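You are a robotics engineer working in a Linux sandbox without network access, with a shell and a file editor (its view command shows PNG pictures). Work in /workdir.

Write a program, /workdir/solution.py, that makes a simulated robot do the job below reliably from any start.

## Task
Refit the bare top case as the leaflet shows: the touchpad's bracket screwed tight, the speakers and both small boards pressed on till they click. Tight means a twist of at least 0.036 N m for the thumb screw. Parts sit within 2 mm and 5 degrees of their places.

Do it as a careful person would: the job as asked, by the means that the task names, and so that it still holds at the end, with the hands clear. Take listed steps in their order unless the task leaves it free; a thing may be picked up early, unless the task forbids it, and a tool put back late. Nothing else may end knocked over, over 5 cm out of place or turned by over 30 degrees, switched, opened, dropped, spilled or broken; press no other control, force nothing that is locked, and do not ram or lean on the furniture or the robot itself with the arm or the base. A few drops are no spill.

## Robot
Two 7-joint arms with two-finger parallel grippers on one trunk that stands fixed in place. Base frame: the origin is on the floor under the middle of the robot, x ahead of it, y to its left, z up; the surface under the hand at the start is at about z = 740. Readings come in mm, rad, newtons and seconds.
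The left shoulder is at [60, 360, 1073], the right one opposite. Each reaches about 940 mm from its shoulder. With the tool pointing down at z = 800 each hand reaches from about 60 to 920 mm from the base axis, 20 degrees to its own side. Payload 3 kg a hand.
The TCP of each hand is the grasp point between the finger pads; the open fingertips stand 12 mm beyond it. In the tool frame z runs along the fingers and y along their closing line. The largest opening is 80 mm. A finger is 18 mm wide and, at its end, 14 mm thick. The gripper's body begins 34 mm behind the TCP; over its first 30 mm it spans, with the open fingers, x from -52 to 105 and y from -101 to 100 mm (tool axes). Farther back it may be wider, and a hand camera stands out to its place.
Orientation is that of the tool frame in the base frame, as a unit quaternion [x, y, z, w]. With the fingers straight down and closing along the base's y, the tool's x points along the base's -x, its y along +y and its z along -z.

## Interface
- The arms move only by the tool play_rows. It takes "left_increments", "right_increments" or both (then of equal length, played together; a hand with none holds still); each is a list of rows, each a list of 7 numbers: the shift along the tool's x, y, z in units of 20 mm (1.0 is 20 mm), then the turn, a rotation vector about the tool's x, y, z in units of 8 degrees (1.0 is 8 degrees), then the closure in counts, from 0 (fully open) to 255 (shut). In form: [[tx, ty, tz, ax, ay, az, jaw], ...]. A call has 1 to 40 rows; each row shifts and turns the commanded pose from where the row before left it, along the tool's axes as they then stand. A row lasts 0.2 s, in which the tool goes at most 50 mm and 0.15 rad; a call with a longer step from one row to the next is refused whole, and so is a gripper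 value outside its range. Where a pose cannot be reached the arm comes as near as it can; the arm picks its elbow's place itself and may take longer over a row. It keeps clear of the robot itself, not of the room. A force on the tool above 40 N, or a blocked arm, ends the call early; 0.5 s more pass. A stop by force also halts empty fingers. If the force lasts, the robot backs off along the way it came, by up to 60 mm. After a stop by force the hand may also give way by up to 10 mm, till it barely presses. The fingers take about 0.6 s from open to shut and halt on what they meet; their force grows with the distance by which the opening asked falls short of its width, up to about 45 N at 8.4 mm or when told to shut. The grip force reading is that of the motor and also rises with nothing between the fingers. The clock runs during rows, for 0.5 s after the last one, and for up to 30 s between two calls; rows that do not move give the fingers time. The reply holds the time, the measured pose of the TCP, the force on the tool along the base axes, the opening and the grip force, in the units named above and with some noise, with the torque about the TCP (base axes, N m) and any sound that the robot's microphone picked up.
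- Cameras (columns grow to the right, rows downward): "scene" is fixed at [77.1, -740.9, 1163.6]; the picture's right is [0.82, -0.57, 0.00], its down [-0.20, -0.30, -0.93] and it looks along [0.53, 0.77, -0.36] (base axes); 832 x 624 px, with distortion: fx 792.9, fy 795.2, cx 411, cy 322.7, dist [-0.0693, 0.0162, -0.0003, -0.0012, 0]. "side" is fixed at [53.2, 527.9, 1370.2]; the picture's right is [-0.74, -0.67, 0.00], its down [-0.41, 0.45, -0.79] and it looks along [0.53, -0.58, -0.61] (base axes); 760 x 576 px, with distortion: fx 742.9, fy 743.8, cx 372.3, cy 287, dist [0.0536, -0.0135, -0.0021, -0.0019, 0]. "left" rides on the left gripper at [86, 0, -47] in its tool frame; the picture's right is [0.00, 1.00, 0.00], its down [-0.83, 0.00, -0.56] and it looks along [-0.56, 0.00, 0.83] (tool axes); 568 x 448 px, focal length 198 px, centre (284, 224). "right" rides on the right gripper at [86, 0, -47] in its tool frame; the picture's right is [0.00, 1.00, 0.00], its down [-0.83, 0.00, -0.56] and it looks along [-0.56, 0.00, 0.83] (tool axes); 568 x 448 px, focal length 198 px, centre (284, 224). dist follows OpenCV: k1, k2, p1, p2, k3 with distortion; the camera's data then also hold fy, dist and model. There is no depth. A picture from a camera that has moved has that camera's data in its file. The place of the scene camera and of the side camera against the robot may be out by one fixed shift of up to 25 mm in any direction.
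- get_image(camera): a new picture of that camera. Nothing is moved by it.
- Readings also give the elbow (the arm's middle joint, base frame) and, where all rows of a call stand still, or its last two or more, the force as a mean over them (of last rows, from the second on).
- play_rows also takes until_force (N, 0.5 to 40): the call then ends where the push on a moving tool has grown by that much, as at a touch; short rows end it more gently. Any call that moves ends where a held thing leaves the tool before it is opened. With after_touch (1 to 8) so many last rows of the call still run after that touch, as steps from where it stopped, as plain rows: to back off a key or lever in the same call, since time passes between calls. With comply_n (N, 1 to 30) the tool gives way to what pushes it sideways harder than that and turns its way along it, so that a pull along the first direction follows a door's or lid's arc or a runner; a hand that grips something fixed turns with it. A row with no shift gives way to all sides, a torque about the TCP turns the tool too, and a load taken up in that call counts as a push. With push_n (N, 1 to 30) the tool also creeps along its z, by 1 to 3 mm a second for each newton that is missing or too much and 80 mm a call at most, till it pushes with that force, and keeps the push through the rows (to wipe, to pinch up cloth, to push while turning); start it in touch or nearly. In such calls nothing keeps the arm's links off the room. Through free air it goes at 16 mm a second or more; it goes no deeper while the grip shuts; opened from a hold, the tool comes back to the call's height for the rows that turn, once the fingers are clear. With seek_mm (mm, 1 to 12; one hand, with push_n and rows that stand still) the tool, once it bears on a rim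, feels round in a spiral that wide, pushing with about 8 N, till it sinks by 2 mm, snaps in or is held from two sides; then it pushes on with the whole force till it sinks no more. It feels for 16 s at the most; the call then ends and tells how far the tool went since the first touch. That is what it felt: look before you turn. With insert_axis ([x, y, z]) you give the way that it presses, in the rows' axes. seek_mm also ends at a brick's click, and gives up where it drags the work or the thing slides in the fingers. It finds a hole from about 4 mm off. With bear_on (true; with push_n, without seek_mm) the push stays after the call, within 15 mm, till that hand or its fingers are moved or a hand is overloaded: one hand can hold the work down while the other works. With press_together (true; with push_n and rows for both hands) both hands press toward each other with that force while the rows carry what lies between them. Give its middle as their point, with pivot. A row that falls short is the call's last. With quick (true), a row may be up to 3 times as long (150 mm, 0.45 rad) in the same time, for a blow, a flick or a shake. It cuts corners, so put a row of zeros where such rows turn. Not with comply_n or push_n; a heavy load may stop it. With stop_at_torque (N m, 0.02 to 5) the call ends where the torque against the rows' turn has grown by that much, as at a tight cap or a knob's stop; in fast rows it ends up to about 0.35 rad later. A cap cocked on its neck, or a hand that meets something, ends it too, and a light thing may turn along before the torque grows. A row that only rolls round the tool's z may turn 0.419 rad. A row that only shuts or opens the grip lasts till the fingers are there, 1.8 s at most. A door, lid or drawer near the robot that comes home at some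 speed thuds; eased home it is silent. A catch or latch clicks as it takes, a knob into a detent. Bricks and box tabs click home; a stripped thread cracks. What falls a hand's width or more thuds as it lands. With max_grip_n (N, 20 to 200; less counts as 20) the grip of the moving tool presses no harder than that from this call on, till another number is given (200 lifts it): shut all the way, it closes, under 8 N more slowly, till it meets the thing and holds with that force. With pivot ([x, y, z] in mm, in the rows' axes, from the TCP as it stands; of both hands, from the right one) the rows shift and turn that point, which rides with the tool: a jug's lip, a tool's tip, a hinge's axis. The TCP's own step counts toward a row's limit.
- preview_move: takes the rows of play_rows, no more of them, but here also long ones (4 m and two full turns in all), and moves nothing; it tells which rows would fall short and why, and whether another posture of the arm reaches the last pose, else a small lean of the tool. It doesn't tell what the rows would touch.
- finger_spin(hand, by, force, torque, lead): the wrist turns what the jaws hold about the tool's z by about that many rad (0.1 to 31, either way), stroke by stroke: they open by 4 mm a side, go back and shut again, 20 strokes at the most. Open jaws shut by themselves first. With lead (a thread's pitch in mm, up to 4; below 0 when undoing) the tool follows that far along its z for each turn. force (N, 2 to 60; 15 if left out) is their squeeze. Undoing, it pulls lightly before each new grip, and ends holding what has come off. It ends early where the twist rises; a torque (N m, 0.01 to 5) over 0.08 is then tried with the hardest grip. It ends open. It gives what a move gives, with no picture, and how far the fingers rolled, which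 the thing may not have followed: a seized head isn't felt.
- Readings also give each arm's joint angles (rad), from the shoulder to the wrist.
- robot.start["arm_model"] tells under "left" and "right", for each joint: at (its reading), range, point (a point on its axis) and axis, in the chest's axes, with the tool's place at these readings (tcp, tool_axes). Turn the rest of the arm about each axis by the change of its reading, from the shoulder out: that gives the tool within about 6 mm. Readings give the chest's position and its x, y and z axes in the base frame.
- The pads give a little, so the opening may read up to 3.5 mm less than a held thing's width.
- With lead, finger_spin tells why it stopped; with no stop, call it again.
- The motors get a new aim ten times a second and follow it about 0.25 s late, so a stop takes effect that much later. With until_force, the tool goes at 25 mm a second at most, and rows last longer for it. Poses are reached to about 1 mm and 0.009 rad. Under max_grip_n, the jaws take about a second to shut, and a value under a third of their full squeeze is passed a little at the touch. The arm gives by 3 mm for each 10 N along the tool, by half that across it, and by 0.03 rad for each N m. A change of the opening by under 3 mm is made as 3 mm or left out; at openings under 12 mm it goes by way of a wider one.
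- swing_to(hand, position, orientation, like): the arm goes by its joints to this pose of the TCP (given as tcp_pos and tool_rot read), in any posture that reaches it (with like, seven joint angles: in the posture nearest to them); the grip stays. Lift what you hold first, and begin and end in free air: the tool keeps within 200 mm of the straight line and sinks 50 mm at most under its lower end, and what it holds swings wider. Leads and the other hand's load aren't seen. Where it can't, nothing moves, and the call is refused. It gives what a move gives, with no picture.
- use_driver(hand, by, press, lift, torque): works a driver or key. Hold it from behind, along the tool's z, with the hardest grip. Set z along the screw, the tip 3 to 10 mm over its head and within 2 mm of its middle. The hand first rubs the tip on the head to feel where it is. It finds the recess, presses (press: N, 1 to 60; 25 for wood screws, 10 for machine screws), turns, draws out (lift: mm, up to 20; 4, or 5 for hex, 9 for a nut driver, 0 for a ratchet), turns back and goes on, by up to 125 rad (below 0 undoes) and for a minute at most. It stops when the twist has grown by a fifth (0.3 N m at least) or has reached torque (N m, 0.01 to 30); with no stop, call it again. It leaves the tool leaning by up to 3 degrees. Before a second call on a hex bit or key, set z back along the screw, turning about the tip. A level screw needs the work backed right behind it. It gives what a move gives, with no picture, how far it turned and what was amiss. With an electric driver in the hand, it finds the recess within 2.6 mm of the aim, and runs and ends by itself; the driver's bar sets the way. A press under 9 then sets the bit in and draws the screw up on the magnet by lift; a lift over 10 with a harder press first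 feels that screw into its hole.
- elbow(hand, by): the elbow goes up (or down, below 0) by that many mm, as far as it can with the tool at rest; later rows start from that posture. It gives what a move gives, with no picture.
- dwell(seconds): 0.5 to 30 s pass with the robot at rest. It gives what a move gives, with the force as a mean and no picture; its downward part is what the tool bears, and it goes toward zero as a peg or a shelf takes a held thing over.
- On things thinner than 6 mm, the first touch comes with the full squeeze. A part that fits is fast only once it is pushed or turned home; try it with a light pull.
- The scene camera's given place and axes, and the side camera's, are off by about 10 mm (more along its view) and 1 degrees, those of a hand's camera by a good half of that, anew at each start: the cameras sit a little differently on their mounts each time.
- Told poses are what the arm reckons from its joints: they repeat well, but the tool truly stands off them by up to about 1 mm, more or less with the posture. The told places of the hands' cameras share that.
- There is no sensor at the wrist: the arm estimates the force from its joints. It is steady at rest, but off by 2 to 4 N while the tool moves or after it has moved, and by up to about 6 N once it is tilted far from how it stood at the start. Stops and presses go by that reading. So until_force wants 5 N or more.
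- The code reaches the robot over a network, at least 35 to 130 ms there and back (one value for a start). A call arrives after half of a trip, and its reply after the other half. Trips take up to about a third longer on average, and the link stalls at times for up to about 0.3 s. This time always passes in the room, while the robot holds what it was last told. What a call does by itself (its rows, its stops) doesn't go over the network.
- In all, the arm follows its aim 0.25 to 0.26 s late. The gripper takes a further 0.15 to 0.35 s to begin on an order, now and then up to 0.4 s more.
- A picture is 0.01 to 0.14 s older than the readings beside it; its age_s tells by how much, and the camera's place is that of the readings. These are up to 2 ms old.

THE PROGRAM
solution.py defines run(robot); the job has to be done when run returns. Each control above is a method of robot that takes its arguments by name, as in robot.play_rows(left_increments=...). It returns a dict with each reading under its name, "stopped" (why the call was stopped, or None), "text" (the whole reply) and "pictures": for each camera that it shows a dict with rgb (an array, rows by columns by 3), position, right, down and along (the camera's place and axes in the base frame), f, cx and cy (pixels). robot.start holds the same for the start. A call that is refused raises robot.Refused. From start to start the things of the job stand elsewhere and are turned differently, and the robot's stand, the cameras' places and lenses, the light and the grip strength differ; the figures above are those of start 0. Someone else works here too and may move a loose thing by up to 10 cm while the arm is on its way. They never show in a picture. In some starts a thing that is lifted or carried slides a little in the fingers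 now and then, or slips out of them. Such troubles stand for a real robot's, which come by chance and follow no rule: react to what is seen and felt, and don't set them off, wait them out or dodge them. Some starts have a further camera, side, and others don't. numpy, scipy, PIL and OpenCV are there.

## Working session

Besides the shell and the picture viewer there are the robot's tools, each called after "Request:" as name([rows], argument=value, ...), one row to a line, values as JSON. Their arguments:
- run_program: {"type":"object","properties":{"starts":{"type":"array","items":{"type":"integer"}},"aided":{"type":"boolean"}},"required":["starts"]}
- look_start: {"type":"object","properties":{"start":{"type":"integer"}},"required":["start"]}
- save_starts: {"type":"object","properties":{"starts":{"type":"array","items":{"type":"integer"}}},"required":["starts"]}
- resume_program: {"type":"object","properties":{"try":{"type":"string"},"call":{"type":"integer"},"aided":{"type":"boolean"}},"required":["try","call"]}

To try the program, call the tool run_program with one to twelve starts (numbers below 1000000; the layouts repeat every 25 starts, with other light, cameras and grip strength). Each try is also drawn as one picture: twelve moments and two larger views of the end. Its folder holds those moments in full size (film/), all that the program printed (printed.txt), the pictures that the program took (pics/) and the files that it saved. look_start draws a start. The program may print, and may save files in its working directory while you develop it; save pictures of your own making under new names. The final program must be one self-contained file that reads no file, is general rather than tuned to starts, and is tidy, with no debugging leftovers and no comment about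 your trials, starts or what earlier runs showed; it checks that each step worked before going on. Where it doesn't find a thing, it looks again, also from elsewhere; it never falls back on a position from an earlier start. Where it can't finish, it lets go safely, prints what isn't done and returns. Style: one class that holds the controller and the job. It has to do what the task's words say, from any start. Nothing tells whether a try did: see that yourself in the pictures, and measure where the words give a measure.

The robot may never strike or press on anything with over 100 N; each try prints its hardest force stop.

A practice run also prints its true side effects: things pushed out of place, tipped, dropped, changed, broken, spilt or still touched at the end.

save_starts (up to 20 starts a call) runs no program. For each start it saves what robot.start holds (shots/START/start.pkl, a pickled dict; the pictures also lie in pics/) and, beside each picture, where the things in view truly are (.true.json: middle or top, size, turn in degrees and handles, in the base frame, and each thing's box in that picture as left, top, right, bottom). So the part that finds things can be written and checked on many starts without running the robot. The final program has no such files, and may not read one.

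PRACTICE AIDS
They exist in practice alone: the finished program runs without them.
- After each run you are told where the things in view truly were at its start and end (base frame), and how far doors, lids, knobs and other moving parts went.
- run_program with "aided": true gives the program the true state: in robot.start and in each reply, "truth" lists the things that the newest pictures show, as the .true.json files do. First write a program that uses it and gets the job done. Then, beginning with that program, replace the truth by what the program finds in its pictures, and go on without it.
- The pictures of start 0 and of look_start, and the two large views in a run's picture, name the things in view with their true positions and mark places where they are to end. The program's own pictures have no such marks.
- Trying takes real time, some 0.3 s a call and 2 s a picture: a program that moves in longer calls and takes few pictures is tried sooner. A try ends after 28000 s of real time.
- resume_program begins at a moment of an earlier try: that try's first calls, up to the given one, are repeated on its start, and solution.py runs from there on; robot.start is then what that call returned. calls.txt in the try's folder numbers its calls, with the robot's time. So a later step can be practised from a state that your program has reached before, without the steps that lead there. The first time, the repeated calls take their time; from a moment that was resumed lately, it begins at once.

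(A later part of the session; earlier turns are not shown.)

Request:
run_program(starts=[200,201,203,204,208,210,211,214,215,218,220,223])

```text
start 200: the program ran to its end; ended at 1061 s after 543 calls; force stops 0; side effects: none; picture: runs/020_start200/film.png
truly, at the start (base frame, mm): touchpad middle [607.0, 178.0, 762.0], turned 90.0 degrees; steel bracket middle [530.0, 220.0, 760.0], turned -93.0 degrees; keyboard support bar middle [470.0, -305.0, 760.0], turned -88.0 degrees; thumb screw middle [517.0, -58.0, 754.0], turned 4.0 degrees; thumb screw middle [434.0, -350.0, 754.0], turned -64.0 degrees; thumb screw middle [535.0, -16.0, 754.0], turned -160.0 degrees; thumb screw middle [555.0, -67.0, 758.0], turned 69.0 degrees; speaker middle [440.0, 170.0, 761.0], turned -82.0 degrees; speaker middle [440.0, 270.0, 761.0], turned -96.0 degrees; power button board middle [565.0, -245.0, 761.0], turned -90.0 degrees; port board middle [565.0, -335.0, 760.0], turned -90.0 degrees; blue job board middle [540.0, -30.0, 766.0], turned -90.0 degrees; bare top case middle [575.0, -30.0, 754.0], turned -90.0 degrees; test drive middle [665.0, 460.0, 794.0], turned -90.0 degrees; data lead middle [577.0, -600.0, 743.0]
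truly, at the end (base frame, mm): touchpad middle [525.0, -30.0, 756.0], turned -90.0 degrees; steel bracket middle [525.0, -29.0, 759.0], turned -90.0 degrees; keyboard support bar middle [621.0, -29.0, 757.0], turned -90.0 degrees; thumb screw middle [543.0, 25.0, 758.0], turned -102.0 degrees; thumb screw middle [507.0, -84.0, 758.0], turned -113.0 degrees; thumb screw middle [507.0, 25.0, 758.0], turned 173.0 degrees; thumb screw middle [543.0, -84.0, 758.0], turned -40.0 degrees; speaker middle [506.0, -135.0, 757.0], turned -90.0 degrees; speaker middle [506.0, 75.0, 757.0], turned -90.0 degrees; power button board middle [544.0, 75.0, 758.0], turned -90.0 degrees; port board middle [544.0, -135.0, 758.0], turned -90.0 degrees; data lead middle [577.0, -600.0, 743.0]; test drive middle [665.0, 460.0, 794.0], turned -90.0 degrees; graphics card middle [683.0, 515.0, 775.0], turned 0.0 degrees; power lead middle [577.0, -725.0, 743.0]; memory module middle [685.0, 567.0, 760.0], turned -90.0 degrees
The top case is refitted.
t 1061.1 cpu 79

start 201: the program ran to its end; ended at 1189 s after 610 calls; force stops 0; side effects: none; picture: runs/020_start201/film.png
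truly, at the start (base frame, mm): touchpad middle [719.0, -48.0, 761.0], turned 51.0 degrees; steel bracket middle [630.0, 220.0, 760.0], turned -93.0 degrees; keyboard support bar middle [570.0, -305.0, 760.0], turned -88.0 degrees; thumb screw middle [610.0, 3.0, 753.0], turned 179.0 degrees; thumb screw middle [611.0, -62.0, 754.0], turned 34.0 degrees; thumb screw middle [656.0, -189.0, 754.0], turned -43.0 degrees; thumb screw middle [756.0, -396.0, 754.0], turned 71.0 degrees; speaker middle [540.0, 170.0, 761.0], turned -82.0 degrees; speaker middle [540.0, 270.0, 761.0], turned -96.0 degrees; power button board middle [665.0, -245.0, 761.0], turned -90.0 degrees; port board middle [665.0, -335.0, 760.0], turned -90.0 degrees; data lead middle [677.0, -600.0, 743.0]; bare top case middle [675.0, -30.0, 754.0], turned -90.0 degrees; blue job board middle [640.0, -30.0, 766.0], turned -90.0 degrees; test drive middle [765.0, 460.0, 794.0], turned -90.0 degrees; data plug middle [811.0, -571.0, 745.0], turned -90.0 degrees
truly, at the end (base frame, mm): touchpad middle [625.0, -30.0, 756.0], turned -90.0 degrees; steel bracket middle [625.0, -30.0, 759.0], turned -90.0 degrees; keyboard support bar middle [722.0, -29.0, 757.0], turned -90.0 degrees; thumb screw middle [607.0, 24.0, 758.0], turned 78.0 degrees; thumb screw middle [643.0, 24.0, 758.0], turned 158.0 degrees; thumb screw middle [643.0, -85.0, 758.0], turned -159.0 degrees; thumb screw middle [607.0, -85.0, 758.0], turned -13.0 degrees; speaker middle [606.0, -135.0, 757.0], turned -90.0 degrees; speaker middle [606.0, 75.0, 757.0], turned -90.0 degrees; power button board middle [644.0, 75.0, 758.0], turned -90.0 degrees; port board middle [644.0, -135.0, 758.0], turned -90.0 degrees; data lead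 middle [677.0, -600.0, 743.0]
touchpad: it has slipped out of the fingers
thumb screw 2: it has slipped out of the fingers
The top case is refitted.
t 1188.7 cpu 89

start 203: the program ran to its end; ended at 1156 s after 590 calls; force stops 0; side effects: none; picture: runs/020_start203/film.png
truly, at the start (base frame, mm): touchpad middle [700.0, 194.0, 760.0], turned 36.0 degrees; steel bracket middle [580.0, 270.0, 760.0], turned -93.0 degrees; keyboard support bar middle [520.0, -255.0, 760.0], turned -88.0 degrees; thumb screw middle [746.0, -308.0, 754.0], turned -145.0 degrees; thumb screw middle [714.0, -331.0, 754.0], turned -128.0 degrees; thumb screw middle [457.0, -92.0, 754.0], turned 86.0 degrees; thumb screw middle [653.0, -326.0, 754.0], turned -4.0 degrees; speaker middle [490.0, 220.0, 761.0], turned -82.0 degrees; speaker middle [490.0, 320.0, 761.0], turned -96.0 degrees; power button board middle [615.0, -195.0, 761.0], turned -90.0 degrees; port board middle [615.0, -285.0, 760.0], turned -90.0 degrees; bare top case middle [625.0, 20.0, 754.0], turned -90.0 degrees; blue job board middle [590.0, 20.0, 766.0], turned -90.0 degrees; top case leaflet middle [932.0, 115.0, 873.0], turned -91.0 degrees; test drive middle [715.0, 510.0, 794.0], turned -90.0 degrees
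truly, at the end (base frame, mm): touchpad middle [576.0, 20.0, 756.0], turned -90.0 degrees; steel bracket middle [575.0, 20.0, 759.0], turned -90.0 degrees; keyboard support bar middle [671.0, 21.0, 757.0], turned -90.0 degrees; thumb screw middle [593.0, -34.0, 758.0], turned 135.0 degrees; thumb screw middle [557.0, -34.0, 758.0], turned 157.0 degrees; thumb screw middle [593.0, 75.0, 758.0], turned 162.0 degrees; thumb screw middle [557.0, 75.0, 758.0], turned -77.0 degrees; speaker middle [556.0, -85.0, 757.0], turned -90.0 degrees; speaker middle [556.0, 125.0, 757.0], turned -90.0 degrees; power button board middle [594.0, 125.0, 758.0], turned -90.0 degrees; port board middle [594.0, -85.0, 758.0], turned -90.0 degrees; data lead middle [627.0, -550.0, 743.0]; power lead middle [626.0, -675.0, 743.0]; test drive middle [715.0, 510.0, 794.0], turned -90.0 degrees; graphics card middle [733.0, 565.0, 775.0], turned 0.0 degrees
thumb screw 1: it has slipped out of the fingers
thumb screw 2: it does not go into its hole
support bar: it is not where it was seen
The top case is refitted.
t 1156.0 cpu 100

start 204: the program ran to its end; ended at 1096 s after 524 calls; force stops 0; side effects: none; picture: runs/020_start204/film.png
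truly, at the start (base frame, mm): touchpad middle [811.0, 261.0, 760.0], turned -72.0 degrees; steel bracket middle [730.0, 220.0, 760.0], turned -93.0 degrees; keyboard support bar middle [670.0, -305.0, 760.0], turned -88.0 degrees; thumb screw middle [815.0, -284.0, 754.0], turned 150.0 degrees; thumb screw middle [585.0, -76.0, 754.0], turned -3.0 degrees; thumb screw middle [874.0, -428.0, 745.0], turned -173.0 degrees; thumb screw middle [815.0, -332.0, 754.0], turned -115.0 degrees; speaker middle [640.0, 170.0, 761.0], turned -82.0 degrees; speaker middle [640.0, 270.0, 761.0], turned -96.0 degrees; power button board middle [765.0, -245.0, 761.0], turned -90.0 degrees; port board middle [765.0, -335.0, 760.0], turned -90.0 degrees; blue job board middle [740.0, -30.0, 766.0], turned -90.0 degrees; bare top case middle [775.0, -30.0, 754.0], turned -90.0 degrees; test drive middle [865.0, 460.0, 794.0], turned -90.0 degrees
truly, at the end (base frame, mm): touchpad middle [718.0, -11.0, 760.0], turned -95.0 degrees; steel bracket middle [718.0, -12.0, 763.0], turned -94.0 degrees; keyboard support bar middle [672.0, -297.0, 760.0], turned -88.0 degrees; thumb screw middle [704.0, 45.0, 763.0], turned 88.0 degrees; thumb screw middle [740.0, 42.0, 761.0], turned 59.0 degrees; thumb screw middle [695.0, -64.0, 763.0], turned -85.0 degrees; thumb screw middle [731.0, -67.0, 761.0], turned -178.0 degrees; speaker middle [690.0, -114.0, 763.0], turned -94.0 degrees; speaker middle [708.0, 95.0, 762.0], turned -95.0 degrees; power button board middle [768.0, -237.0, 761.0], turned -90.0 degrees; port board middle [767.0, -327.0, 760.0], turned -90.0 degrees
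right speaker: it does not sit in its place
right speaker: it does not sit in its place
right speaker: it does not sit in its place
right speaker: it does not sit in its place
right speaker: it does not sit in its place
right speaker: it does not sit in its place
right speaker: it does not sit in its place
right speaker: it does not sit in its place
right speaker: it does not sit in its place
right speaker: it does not sit in its place
right speaker: it does not sit in its place
right speaker: it does not sit in its place
Not done: right speaker, power button board, port board, support bar
t 1095.6 cpu 77

start 208: the program ran to its end; ended at 1243 s after 605 calls; force stops 0; side effects: none; picture: runs/020_start208/film.png
truly, at the start (base frame, mm): touchpad middle [715.0, 205.0, 760.0], turned 64.0 degrees; steel bracket middle [580.0, 270.0, 760.0], turned -93.0 degrees; keyboard support bar middle [520.0, -255.0, 760.0], turned -88.0 degrees; thumb screw middle [620.0, 133.0, 759.0], turned 73.0 degrees; thumb screw middle [510.0, 47.0, 754.0], turned -15.0 degrees; thumb screw middle [432.0, -284.0, 754.0], turned 41.0 degrees; thumb screw middle [565.0, -381.0, 745.0], turned 0.0 degrees; speaker middle [490.0, 220.0, 761.0], turned -82.0 degrees; speaker middle [490.0, 320.0, 761.0], turned -96.0 degrees; power button board middle [615.0, -195.0, 760.0], turned -90.0 degrees; port board middle [615.0, -285.0, 760.0], turned -90.0 degrees; bare top case middle [625.0, 20.0, 754.0], turned -90.0 degrees; blue job board middle [590.0, 20.0, 766.0], turned -90.0 degrees; data lead middle [627.0, -550.0, 743.0]; test drive middle [715.0, 510.0, 794.0], turned -90.0 degrees; data plug middle [761.0, -521.0, 745.0], turned -90.0 degrees
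truly, at the end (base frame, mm): touchpad middle [575.0, 21.0, 756.0], turned -90.0 degrees; steel bracket middle [575.0, 20.0, 759.0], turned -90.0 degrees; keyboard support bar middle [671.0, 21.0, 757.0], turned -90.0 degrees; thumb screw middle [593.0, 75.0, 758.0], turned 103.0 degrees; thumb screw middle [557.0, 75.0, 758.0], turned -47.0 degrees; thumb screw middle [593.0, -34.0, 758.0], turned -46.0 degrees; thumb screw middle [557.0, -34.0, 758.0], turned 129.0 degrees; speaker middle [556.0, -84.0, 757.0], turned -90.0 degrees; speaker middle [556.0, 126.0, 757.0], turned -90.0 degrees; power button board middle [594.0, 126.0, 758.0], turned -90.0 degrees; port board middle [594.0, -84.0, 758.0], turned -90.0 degrees; data lead middle [627.0, -550.0, 743.0]; power lead middle [627.0, -675.0, 743.0]; test drive middle [715.0, 510.0, 794.0], turned -90.0 degrees; graphics card middle [733.0, 565.0, 775.0], turned 0.0 degrees
The top case is refitted.
t 1243.3 cpu 78

start 210: the program ran to its end; ended at 1370 s after 678 calls; force stops 0; side effects: none; picture: runs/020_start210/film.png
truly, at the start (base frame, mm): touchpad middle [695.0, -5.0, 762.0], turned 62.0 degrees; steel bracket middle [630.0, 320.0, 760.0], turned -93.0 degrees; keyboard support bar middle [570.0, -205.0, 760.0], turned -88.0 degrees; thumb screw middle [821.0, -166.0, 745.0], turned 70.0 degrees; thumb screw middle [458.0, -159.0, 745.0], turned 86.0 degrees; thumb screw middle [838.0, -240.0, 745.0], turned -89.0 degrees; thumb screw middle [523.0, -207.0, 754.0], turned 35.0 degrees; speaker middle [540.0, 270.0, 761.0], turned -82.0 degrees; speaker middle [540.0, 370.0, 761.0], turned -96.0 degrees; power button board middle [665.0, -145.0, 760.0], turned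 -90.0 degrees; port board middle [665.0, -235.0, 760.0], turned -90.0 degrees; bare top case middle [675.0, 70.0, 754.0], turned -90.0 degrees; blue job board middle [640.0, 70.0, 766.0], turned -90.0 degrees; top case leaflet middle [970.0, 178.0, 873.0], turned -82.0 degrees; data lead middle [677.0, -500.0, 743.0]
truly, at the end (base frame, mm): touchpad middle [625.0, 71.0, 756.0], turned -90.0 degrees; steel bracket middle [625.0, 70.0, 759.0], turned -90.0 degrees; keyboard support bar middle [721.0, 70.0, 757.0], turned -90.0 degrees; thumb screw middle [643.0, 16.0, 758.0], turned 46.0 degrees; thumb screw middle [643.0, 125.0, 758.0], turned -110.0 degrees; thumb screw middle [607.0, 16.0, 758.0], turned 128.0 degrees; thumb screw middle [607.0, 125.0, 758.0], turned -51.0 degrees; speaker middle [606.0, -35.0, 757.0], turned -90.0 degrees; speaker middle [606.0, 175.0, 757.0], turned -90.0 degrees; power button board middle [644.0, 175.0, 758.0], turned -90.0 degrees; port board middle [644.0, -35.0, 758.0], turned -90.0 degrees; data lead middle [677.0, -500.0, 743.0]; power lead middle [677.0, -625.0, 743.0]
thumb screw 3: it has slid in the fingers
thumb screw 3: it has slid in the fingers
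The top case is refitted.
t 1370.4 cpu 81

start 211: the program ran to its end; ended at 1100 s after 541 calls; force stops 0; side effects: none; picture: runs/020_start211/film.png
truly, at the start (base frame, mm): touchpad middle [799.0, -62.0, 757.0], turned 100.0 degrees; steel bracket middle [630.0, 170.0, 760.0], turned -93.0 degrees; keyboard support bar middle [570.0, -355.0, 760.0], turned -88.0 degrees; thumb screw middle [780.0, -328.0, 754.0], turned -144.0 degrees; thumb screw middle [627.0, -265.0, 754.0], turned -13.0 degrees; thumb screw middle [678.0, -194.0, 759.0], turned -110.0 degrees; thumb screw middle [646.0, -479.0, 746.0], turned -20.0 degrees; speaker middle [540.0, 120.0, 761.0], turned -82.0 degrees; speaker middle [540.0, 220.0, 761.0], turned -96.0 degrees; power button board middle [665.0, -295.0, 761.0], turned -90.0 degrees; port board middle [665.0, -385.0, 760.0], turned -90.0 degrees; blue job board middle [640.0, -80.0, 766.0], turned -90.0 degrees; bare top case middle [675.0, -80.0, 754.0], turned -90.0 degrees; top case leaflet middle [961.0, -135.0, 873.0], turned -92.0 degrees
truly, at the end (base frame, mm): touchpad middle [624.0, -80.0, 756.0], turned -90.0 degrees; steel bracket middle [625.0, -80.0, 759.0], turned -90.0 degrees; keyboard support bar middle [721.0, -79.0, 757.0], turned -90.0 degrees; thumb screw middle [643.0, -134.0, 758.0], turned 171.0 degrees; thumb screw middle [606.0, -25.0, 758.0], turned -104.0 degrees; thumb screw middle [642.0, -25.0, 758.0], turned 165.0 degrees; thumb screw middle [607.0, -134.0, 758.0], turned -140.0 degrees; speaker middle [606.0, -184.0, 757.0], turned -90.0 degrees; speaker middle [605.0, 26.0, 757.0], turned -90.0 degrees; power button board middle [643.0, 26.0,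 758.0], turned -90.0 degrees; port board middle [644.0, -184.0, 758.0], turned -90.0 degrees; data lead middle [677.0, -650.0, 743.0]
thumb screw 1: the fingers have missed it
The top case is refitted.
t 1100.4 cpu 74

start 214: the program ran to its end; ended at 1122 s after 570 calls; force stops 0; side effects: none; picture: runs/020_start214/film.png
truly, at the start (base frame, mm): touchpad middle [746.0, 400.0, 759.0], turned -31.0 degrees; steel bracket middle [630.0, 370.0, 760.0], turned -93.0 degrees; keyboard support bar middle [570.0, -155.0, 760.0], turned -88.0 degrees; thumb screw middle [664.0, -1.0, 758.0], turned -83.0 degrees; thumb screw middle [617.0, -220.0, 754.0], turned 9.0 degrees; thumb screw middle [668.0, 51.0, 759.0], turned -63.0 degrees; thumb screw middle [824.0, -100.0, 746.0], turned 53.0 degrees; speaker middle [540.0, 320.0, 761.0], turned -82.0 degrees; speaker middle [540.0, 420.0, 761.0], turned -96.0 degrees; power button board middle [665.0, -95.0, 760.0], turned -90.0 degrees; port board middle [665.0, -185.0, 760.0], turned -90.0 degrees; blue job board middle [640.0, 120.0, 766.0], turned -90.0 degrees; bare top case middle [675.0, 120.0, 754.0], turned -90.0 degrees; top case leaflet middle [960.0, 186.0, 873.0], turned -86.0 degrees; data lead middle [677.0, -450.0, 743.0]
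truly, at the end (base frame, mm): touchpad middle [624.0, 120.0, 756.0], turned -90.0 degrees; steel bracket middle [625.0, 120.0, 759.0], turned -90.0 degrees; keyboard support bar middle [721.0, 119.0, 757.0], turned -90.0 degrees; thumb screw middle [643.0, 174.0, 758.0], turned 18.0 degrees; thumb screw middle [607.0, 65.0, 758.0], turned -82.0 degrees; thumb screw middle [607.0, 174.0, 758.0], turned -136.0 degrees; thumb screw middle [643.0, 65.0, 758.0], turned 20.0 degrees; speaker middle [606.0, 15.0, 757.0], turned -90.0 degrees; speaker middle [605.0, 225.0, 757.0], turned -90.0 degrees; power button board middle [643.0, 225.0, 758.0], turned -90.0 degrees; port board middle [644.0, 15.0, 758.0], turned -90.0 degrees; data lead middle [677.0, -450.0, 743.0]; power lead middle [676.0, -575.0, 743.0]
thumb screw 2: it has been moved
The top case is refitted.
t 1121.7 cpu 79

start 215: the program ran to its end; ended at 1401 s after 731 calls; force stops 0; side effects: none; picture: runs/020_start215/film.png
truly, at the start (base frame, mm): touchpad middle [767.0, 241.0, 763.0], turned -86.0 degrees; steel bracket middle [680.0, 370.0, 760.0], turned -93.0 degrees; keyboard support bar middle [620.0, -155.0, 760.0], turned -88.0 degrees; thumb screw middle [624.0, -261.0, 754.0], turned 140.0 degrees; thumb screw middle [623.0, 119.0, 753.0], turned -84.0 degrees; thumb screw middle [650.0, -221.0, 754.0], turned 12.0 degrees; thumb screw middle [553.0, -52.0, 754.0], turned 5.0 degrees; speaker middle [590.0, 320.0, 761.0], turned -82.0 degrees; speaker middle [590.0, 420.0, 761.0], turned -96.0 degrees; power button board middle [715.0, -94.0, 761.0], turned -90.0 degrees; port board middle [715.0, -185.0, 760.0], turned -90.0 degrees; blue job board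 middle [690.0, 120.0, 766.0], turned -90.0 degrees; bare top case middle [725.0, 120.0, 754.0], turned -90.0 degrees; data lead middle [727.0, -450.0, 743.0]; data plug middle [861.0, -421.0, 745.0], turned -90.0 degrees; data plug middle [861.0, -479.0, 745.0], turned -90.0 degrees
truly, at the end (base frame, mm): touchpad middle [674.0, 120.0, 756.0], turned -90.0 degrees; steel bracket middle [675.0, 120.0, 759.0], turned -90.0 degrees; keyboard support bar middle [770.0, 119.0, 757.0], turned -90.0 degrees; thumb screw middle [657.0, 65.0, 758.0], turned 38.0 degrees; thumb screw middle [693.0, 174.0, 758.0], turned -164.0 degrees; thumb screw middle [693.0, 65.0, 758.0], turned -16.0 degrees; thumb screw middle [657.0, 174.0, 758.0], turned 68.0 degrees; speaker middle [656.0, 15.0, 757.0], turned -90.0 degrees; speaker middle [656.0, 225.0, 757.0], turned -90.0 degrees; power button board middle [694.0, 225.0, 758.0], turned -90.0 degrees; port board middle [694.0, 15.0, 758.0], turned -90.0 degrees
thumb screw 1: the fingers have missed it
thumb screw 1: it has been moved
thumb screw 1: it is not where it was seen
support bar: the left arm has not arrived
The top case is refitted.
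t 1400.6 cpu 106

start 218: the program ran to its end; ended at 1181 s after 603 calls; force stops 0; side effects: none; picture: runs/020_start218/film.png
truly, at the start (base frame, mm): touchpad middle [688.0, 306.0, 755.0], turned -1.0 degrees; steel bracket middle [580.0, 270.0, 760.0], turned -93.0 degrees; keyboard support bar middle [520.0, -255.0, 760.0], turned -88.0 degrees; thumb screw middle [493.0, -8.0, 754.0], turned -151.0 degrees; thumb screw middle [580.0, -368.0, 754.0], turned 99.0 degrees; thumb screw middle [767.0, -244.0, 744.0], turned 92.0 degrees; thumb screw middle [549.0, -95.0, 757.0], turned 59.0 degrees; speaker middle [490.0, 220.0, 761.0], turned -82.0 degrees; speaker middle [490.0, 320.0, 761.0], turned -96.0 degrees; power button board middle [615.0, -195.0, 761.0], turned -90.0 degrees; port board middle [615.0, -285.0, 760.0], turned -90.0 degrees; blue job board middle [590.0, 20.0, 766.0], turned -90.0 degrees; bare top case middle [625.0, 20.0, 754.0], turned -90.0 degrees; test drive middle [715.0, 510.0, 794.0], turned -90.0 degrees; data lead middle [627.0, -550.0, 743.0]; top case leaflet middle [930.0, 105.0, 873.0], turned -100.0 degrees
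truly, at the end (base frame, mm): touchpad middle [575.0, 20.0, 756.0], turned -90.0 degrees; steel bracket middle [575.0, 20.0, 759.0], turned -90.0 degrees; keyboard support bar middle [672.0, 19.0, 757.0], turned -90.0 degrees; thumb screw middle [593.0, 74.0, 758.0], turned -99.0 degrees; thumb screw middle [557.0, -35.0, 758.0], turned 14.0 degrees; thumb screw middle [593.0, -35.0, 758.0], turned -88.0 degrees; thumb screw middle [557.0, 74.0, 758.0], turned -105.0 degrees; speaker middle [556.0, -85.0, 757.0], turned -90.0 degrees; speaker middle [556.0, 125.0, 757.0], turned -90.0 degrees; power button board middle [594.0, 125.0, 758.0], turned -90.0 degrees; port board middle [594.0, -85.0, 758.0], turned -90.0 degrees; data lead middle [627.0, -550.0, 743.0]; power lead middle [626.0, -675.0, 743.0]; test drive middle [715.0, 510.0, 794.0], turned -90.0 degrees; graphics card middle [733.0, 565.0, 775.0], turned 0.0 degrees
thumb screw 3: it has been moved
The top case is refitted.
t 1180.8 cpu 92

start 220: the program ran to its end; ended at 1042 s after 524 calls; force stops 0; side effects: none; picture: runs/020_start220/film.png
truly, at the start (base frame, mm): touchpad middle [793.0, 253.0, 761.0], turned -17.0 degrees; steel bracket middle [680.0, 320.0, 760.0], turned -93.0 degrees; keyboard support bar middle [620.0, -205.0, 760.0], turned -88.0 degrees; thumb screw middle [546.0, -170.0, 754.0], turned -150.0 degrees; thumb screw middle [565.0, 55.0, 754.0], turned -75.0 degrees; thumb screw middle [749.0, -166.0, 754.0], turned 95.0 degrees; thumb screw middle [802.0, -89.0, 754.0], turned -44.0 degrees; speaker middle [590.0, 270.0, 761.0], turned -82.0 degrees; speaker middle [590.0, 370.0, 761.0], turned -96.0 degrees; power button board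 middle [715.0, -145.0, 760.0], turned -90.0 degrees; port board middle [715.0, -235.0, 760.0], turned -90.0 degrees; blue job board middle [690.0, 70.0, 766.0], turned -90.0 degrees; bare top case middle [725.0, 70.0, 754.0], turned -90.0 degrees
truly, at the end (base frame, mm): touchpad middle [675.0, 71.0, 756.0], turned -90.0 degrees; steel bracket middle [675.0, 71.0, 759.0], turned -90.0 degrees; keyboard support bar middle [771.0, 70.0, 757.0], turned -90.0 degrees; thumb screw middle [657.0, 16.0, 758.0], turned 122.0 degrees; thumb screw middle [693.0, 125.0, 758.0], turned -27.0 degrees; thumb screw middle [693.0, 16.0, 758.0], turned 49.0 degrees; thumb screw middle [657.0, 125.0, 758.0], turned -115.0 degrees; speaker middle [656.0, -34.0, 757.0], turned -90.0 degrees; speaker middle [656.0, 176.0, 757.0], turned -90.0 degrees; power button board middle [694.0, 176.0, 758.0], turned -90.0 degrees; port board middle [694.0, -34.0, 758.0], turned -90.0 degrees; data lead middle [727.0, -500.0, 743.0]
thumb screw 2: it has slid in the fingers
The top case is refitted.
t 1041.9 cpu 73

start 223: the program ran to its end; ended at 1008 s after 516 calls; force stops 0; side effects: none; picture: runs/020_start223/film.png
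truly, at the start (base frame, mm): touchpad middle [743.0, 166.0, 756.0], turned 97.0 degrees; steel bracket middle [580.0, 220.0, 760.0], turned -93.0 degrees; keyboard support bar middle [520.0, -305.0, 760.0], turned -88.0 degrees; thumb screw middle [565.0, -126.0, 758.0], turned -132.0 degrees; thumb screw middle [454.0, -221.0, 754.0], turned -95.0 degrees; thumb screw middle [635.0, -417.0, 754.0], turned -171.0 degrees; thumb screw middle [604.0, -108.0, 758.0], turned -139.0 degrees; speaker middle [490.0, 170.0, 761.0], turned -82.0 degrees; speaker middle [490.0, 270.0, 761.0], turned -96.0 degrees; power button board middle [615.0, -245.0, 761.0], turned -90.0 degrees; port board middle [615.0, -335.0, 760.0], turned -90.0 degrees; bare top case middle [625.0, -30.0, 754.0], turned -90.0 degrees; blue job board middle [590.0, -30.0, 766.0], turned -90.0 degrees; top case leaflet middle [938.0, 49.0, 873.0], turned -79.0 degrees; test drive middle [715.0, 460.0, 794.0], turned -90.0 degrees; flash module middle [820.0, 460.0, 761.0], turned -90.0 degrees
truly, at the end (base frame, mm): touchpad middle [575.0, -30.0, 756.0], turned -90.0 degrees; steel bracket middle [575.0, -30.0, 759.0], turned -90.0 degrees; keyboard support bar middle [672.0, -29.0, 757.0], turned -90.0 degrees; thumb screw middle [557.0, 25.0, 758.0], turned -76.0 degrees; thumb screw middle [593.0, -84.0, 758.0], turned 171.0 degrees; thumb screw middle [557.0, -84.0, 758.0], turned 105.0 degrees; thumb screw middle [593.0, 25.0, 758.0], turned -23.0 degrees; speaker middle [556.0, -135.0, 757.0], turned -90.0 degrees; speaker middle [556.0, 75.0, 757.0], turned -90.0 degrees; power button board middle [594.0, 75.0, 758.0], turned -90.0 degrees; port board middle [594.0, -135.0, 758.0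], turned -90.0 degrees; data lead middle [627.0, -600.0, 743.0]; test drive middle [715.0, 460.0, 794.0], turned -90.0 degrees; power lead middle [627.0, -725.0, 743.0]; graphics card middle [733.0, 515.0, 775.0], turned 0.0 degrees
touchpad: it has slipped out of the fingers
support bar: it does not sit in its place
The top case is refitted.
t 1008.2 cpu 79
```

```bash
cd /workdir; cat dev/sh.sh; grep -n "persist\|!!" runs/020_start204/log.txt | head -60
```

```text
#!/bin/bash
# sh.sh run from to [pattern to drop]
awk -v a=$2 -v b=$3 '$1>=a && $1<=b' /workdir/runs/$1/log.txt | grep -v -E "${4:-^$}" | sed -e 's/ J [-0-9.,]*//' -e 's/\[\. \. \.\]//; s/\[\.\]//g; s/until_force/uf/; s/stopped in row/stop/; s/  */ /3g' | cut -c1-${5:-165}
1:   0.0 persist finding the case f
122: 132.2 persist -> True 
123: 132.2 persist touchpad f
202: 174.4 persist -> True 
203: 174.4 persist bracket f
275: 214.5 persist -> True 
276: 214.5 persist thumb screw 1 f
366: 354.0 persist -> True 
367: 354.0 persist thumb screw 2 f
458: 498.9 persist -> True 
459: 498.9 persist thumb screw 3 f
551: 638.2 persist -> True 
552: 638.2 persist thumb screw 4 f
773: 927.9 persist -> True 
774: 927.9 persist left speaker f
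851: 975.0 persist -> True 
852: 975.0 persist right speaker f
936:1028.1  install !! RuntimeError('it does not sit in its place')
952:1033.7  install !! RuntimeError('it does not sit in its place')
968:1039.4  install !! RuntimeError('it does not sit in its place')
984:1045.1  install !! RuntimeError('it does not sit in its place')
1000:1050.7  install !! RuntimeError('it does not sit in its place')
1016:1056.3  install !! RuntimeError('it does not sit in its place')
1032:1062.2  install !! RuntimeError('it does not sit in its place')
1048:1067.8  install !! RuntimeError('it does not sit in its place')
1064:1073.5  install !! RuntimeError('it does not sit in its place')
1080:1079.1  install !! RuntimeError('it does not sit in its place')
1096:1084.8  install !! RuntimeError('it does not sit in its place')
1113:1090.4  install !! RuntimeError('it does not sit in its place')
1114:1090.4 persist -> False 
1115:1090.4 persist clearing the hands f
1118:1095.6 persist -> True 
```

View /workdir/runs/020_start204/film.png

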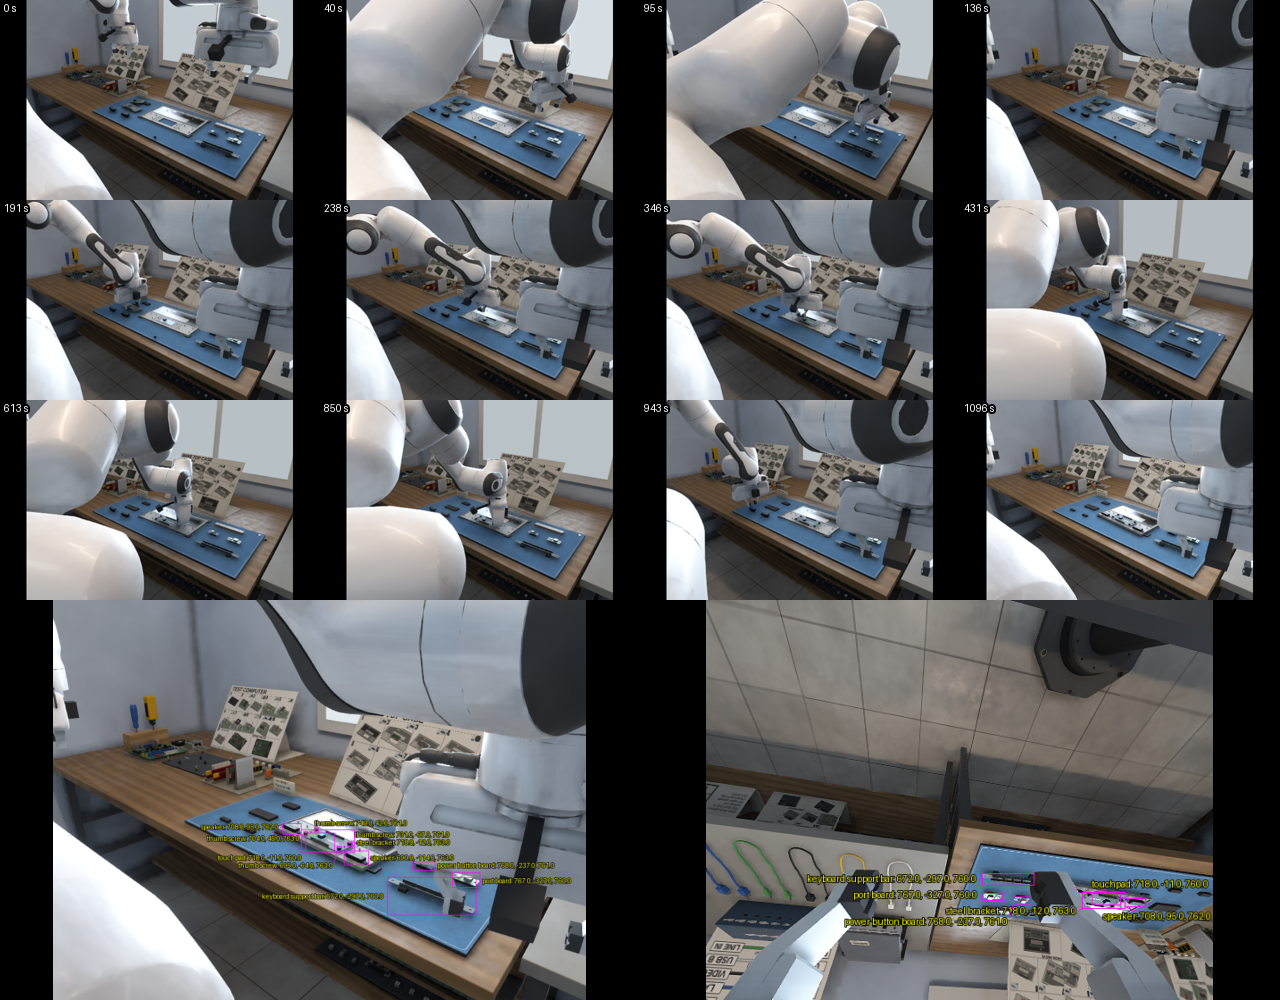

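```bash
cd /workdir; sed -n '852,937p' runs/020_start204/log.txt | cut -c1-260 | grep -v "  fit \|screw_spots"
```

```text
 975.0 persist right speaker f
 975.0  install speaker <-69.0 -105.0 0.2 y0.0 t0.0>
 975.0   make_room speaker<-133.0 200.7 4.0 y8.0 t0.1> <-69.0 -105.0 0.2 y0.0 t0.0>
 975.0   plan speaker<-133.0 200.7 4.0 y8.0 t0.1> [20] [[<-69.0 -105.0 0.2 y0.0 t0.0> 0]] -> plan(right c5.8 w16.5 <-69.0 -105.0 0.2 y0.0 t0.0>) 
 975.0   examine speaker<-133.0 200.7 4.0 y8.0 t0.1> right
 975.0    #444 l 15 <-423.5 530.6 237.8 y-10.0 t0.1> w 79.2 F [-1.4, -0.7, -1.6] J 0.4,-0.9,-0.9,2.8,-0.8,1.2,-0.0  
 979.1    #445 r 21 <-176.4 216.5 44.9 y160.2 t0.2> w 79.6 F [0.0, -0.3, 0.4] J 0.5,1.1,0.4,1.1,-0.5,1.0,-1.8  
 983.9    #446 image right
 983.9    #447 r 10 <-125.4 156.0 45.1 y100.1 t0.2> w 79.6 F [0.7, 0.8, 0.3] J 0.5,1.1,0.3,1.1,-0.3,1.0,-0.9  
 986.6    #448 image right
 986.6    recognise speaker<-133.0 200.7 4.0 y8.0 t0.1>
 986.6     fit_part speaker <-133.0 200.7 4.0 y8.0 t0.1> [. .] [10] -> [<-135.8 202.3 2.3 y8.2 t0.1> 0.81] 
 986.6    recognise -> <-135.8 202.3 2.3 y8.2 t0.1> 
 986.6   sits speaker<-135.8 202.3 2.3 y8.2 t0.1> <-69.0 -105.0 0.2 y0.0 t0.0>
 986.6   sits -> False 
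 986.6   plan speaker<-135.8 202.3 2.3 y8.2 t0.1> [20] [[<-69.0 -105.0 0.2 y0.0 t0.0> 0]] -> plan(right c4.7 w16.5 <-69.0 -105.0 0.2 y0.0 t0.0>) 
 986.6   take speaker<-135.8 202.3 2.3 y8.2 t0.1> plan(right c4.7 w16.5 <-69.0 -105.0 0.2 y0.0 t0.0>)
 986.6    #449 r 3 <-136.2 202.0 44.1 y98.2 t0.2> w 55.6 F [0.2, -0.3, 1.3] J 0.6,1.2,0.3,0.9,-0.3,1.1,-0.9  
 988.0    #450 image right
 988.0    confirm speaker<-135.8 202.3 2.3 y8.2 t0.1> .
 988.0    come_down right <-135.9 202.2 18.8 y98.2 t0.1>
 988.0     settle right <-135.9 202.2 28.8 y98.2 t0.1>
 988.0      #451 r 3 <-136.3 202.3 29.5 y98.2 t0.1> w 25.6 F [-0.1, -0.1, 0.1] J 0.6,1.2,0.3,0.9,-0.3,1.1,-0.9  
 989.4      #452 r 1 <-136.2 202.3 29.6 y98.1 t0.2> w 25.6 F [-0.1, -0.1, 0.1] J 0.6,1.2,0.3,0.9,-0.3,1.1,-0.9  
 990.2      #453 r 1 <-136.3 202.2 28.5 y98.1 t0.2> w 25.6 F [-1.0, 0.7, 0.1] J 0.6,1.2,0.3,0.9,-0.3,1.0,-0.9  
 991.0     #454 r 5 <-135.9 202.2 18.4 y98.2 t0.2> w 25.6 F [-0.9, -0.1, 1.8] J 0.6,1.2,0.2,0.9,-0.3,1.0,-0.9 until_force=6 
 992.6    #455 r 3 <-135.8 202.2 18.5 y98.1 t0.2> w 16.2 F [-1.4, -0.8, 1.3] J 0.6,1.2,0.2,0.9,-0.3,1.0,-0.9 max_grip_n=200 
 994.3   lift right
 994.3    #456 r 4 <-135.8 202.2 30.4 y98.1 t0.2> w 16.2 F [-0.1, -0.4, -0.1] J 0.6,1.2,0.3,0.9,-0.3,1.1,-0.9 until_force=15 
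 995.7    #457 r 2 <-135.7 202.3 43.5 y98.1 t0.2> w 16.2 F [0.1, 0.9, 0.5] J 0.6,1.2,0.3,0.9,-0.3,1.1,-0.9  
 996.7   lower_onto <-69.0 -105.0 0.2 y0.0 t0.0>
 996.7    line_up <-69.0 -105.0 0.2 y0.0 t0.0>
 996.7     #458 r 13 <-69.3 -105.0 42.1 y90.4 t0.2> w 16.2 F [0.3, 0.8, 0.6] J 0.1,0.8,0.2,1.6,-0.2,0.7,-1.1  
 999.9     #459 image right
 999.9     refit_grip .
 999.9     refit_case [.]
 999.9     #460 r 3 <-69.2 -104.7 27.4 y90.4 t0.2> w 16.2 F [-0.7, 0.5, 0.8] J 0.1,0.8,0.2,1.6,-0.2,0.7,-1.1  
1001.4     #461 image right
1001.4     refit_grip .
1001.4     refit_case [.]
1001.4     settle right <-68.9 -105.0 26.8 y90.0 t0.1> 21.55
1001.4      #462 r 1 <-69.4 -105.3 26.8 y90.4 t0.2> w 16.2 F [-0.5, 0.1, 0.5] J 0.1,0.8,0.2,1.6,-0.2,0.7,-1.1  
1002.3      #463 r 1 <-68.5 -104.6 27.7 y89.9 t0.2> w 16.2 F [-0.7, 0.4, 0.5] J 0.1,0.8,0.2,1.6,-0.2,0.7,-1.1  
1003.1      #464 r 1 <-68.5 -104.5 26.7 y89.9 t0.2> w 16.2 F [-1.0, 0.7, 0.2] J 0.1,0.8,0.2,1.6,-0.2,0.7,-1.1  
1003.9    #465 r 7 <-68.6 -104.5 17.3 y89.9 t0.2> w 16.2 F [-0.6, 1.1, 1.2] J 0.2,0.9,0.2,1.6,-0.3,0.7,-1.1 until_force=6 stopped in row 7 (right hand): FORCE
1005.9    height_over <-69.0 -105.0 0.2 y0.0 t0.0> -> 1.44 
1005.9    height_over <-69.0 -105.0 0.2 y0.0 t0.0> -> 1.44 
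1005.9    height_over <-69.0 -105.0 0.2 y0.0 t0.0> -> 1.44 
1005.9   press_on <-69.0 -105.0 0.2 y0.0 t0.0>
1005.9    #466 r 15 <-68.4 -104.4 17.1 y90.1 t0.3> w 16.2 F [-1.0, 1.1, 1.7] J 0.2,0.9,0.2,1.6,-0.3,0.7,-1.1 until_force=16 stopped in row 9 (right hand): FORCE
1008.2    #467 r 15 <-68.4 -104.7 16.1 y90.1 t0.3> w 16.2 F [-0.7, 0.7, 1.9] J 0.2,0.9,0.2,1.6,-0.3,0.7,-1.1 until_force=26 heard: snap | stopped in row 12 (right hand): FORCE
1011.3   release 
1011.3    #468 r 3 <-68.9 -104.4 16.2 y90.0 t0.3> w 18.6 F [-0.8, 0.9, 2.1] J 0.2,0.9,0.2,1.6,-0.3,0.7,-1.1  
1013.1    #469 r 3 <-67.2 -104.6 16.6 y90.0 t0.5> w 23.8 F [5.2, 1.8, 0.1] J 0.2,0.9,0.2,1.6,-0.3,0.7,-1.1  
1014.5    #470 r 4 <-68.4 -104.6 40.1 y89.8 t0.1> w 24.6 F [0.2, 1.6, -1.9] J 0.1,0.8,0.2,1.6,-0.2,0.7,-1.1  
1015.9   examine speaker<-68.4 -104.8 0.5 y-0.0 t0.2> right
1015.9    #471 r 3 <-61.8 -60.6 39.7 y80.2 t0.2> w 79.8 F [-1.2, -0.8, -0.1] J 0.2,0.9,0.2,1.5,-0.2,0.8,-0.9  heard: pop
1017.2    #472 image right
1017.2    #473 r 18 <-34.6 -133.3 39.8 y-39.8 t0.3> w 79.8 F [-0.8, 1.5, 0.7] J 0.4,0.9,-0.2,1.5,0.2,0.8,0.9  
1021.5    #474 image right
1021.5    recognise speaker<-68.4 -104.8 0.5 y-0.0 t0.2>
1021.5     fit_part speaker <-68.4 -104.8 0.5 y-0.0 t0.2> [. .] [10] -> [<-68.3 -104.7 1.3 y-3.7 t0.1> 0.12] 
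1021.5     find_part speaker [. .] [4] 750.85 [10] -> [<-83.1 -84.1 7.0 y-4.6 t0.1> 0.75] 
1021.5    recognise -> <-83.1 -84.1 7.0 y-4.6 t0.1> 
1021.5    #475 r 3 <-48.6 -112.5 46.3 y-39.6 t0.3> w 79.8 F [-0.6, -0.6, 0.3] J 0.5,0.8,-0.2,1.6,0.2,0.8,0.9  
1023.7    #476 image right
1023.7    #477 r 18 <-75.6 -40.0 45.8 y80.0 t0.3> w 79.8 F [0.2, -0.1, 0.2] J 0.3,0.8,0.2,1.6,-0.2,0.8,-0.8  
1028.1    #478 image right
1028.1    recognise speaker<-83.1 -84.1 7.0 y-4.6 t0.1>
1028.1     fit_part speaker <-83.1 -84.1 7.0 y-4.6 t0.1> [. .] [10] -> [<-83.2 -84.0 7.0 y-4.6 t0.1> 0.81] 
1028.1    recognise -> <-83.2 -84.0 7.0 y-4.6 t0.1> 
1028.1   sits speaker<-83.2 -84.0 7.0 y-4.6 t0.1> <-69.0 -105.0 0.2 y0.0 t0.0>
1028.1   sits -> False 
1028.1  install !! RuntimeError('it does not sit in its place')
1028.1  install speaker <-69.0 -105.0 0.2 y0.0 t0.0>
```

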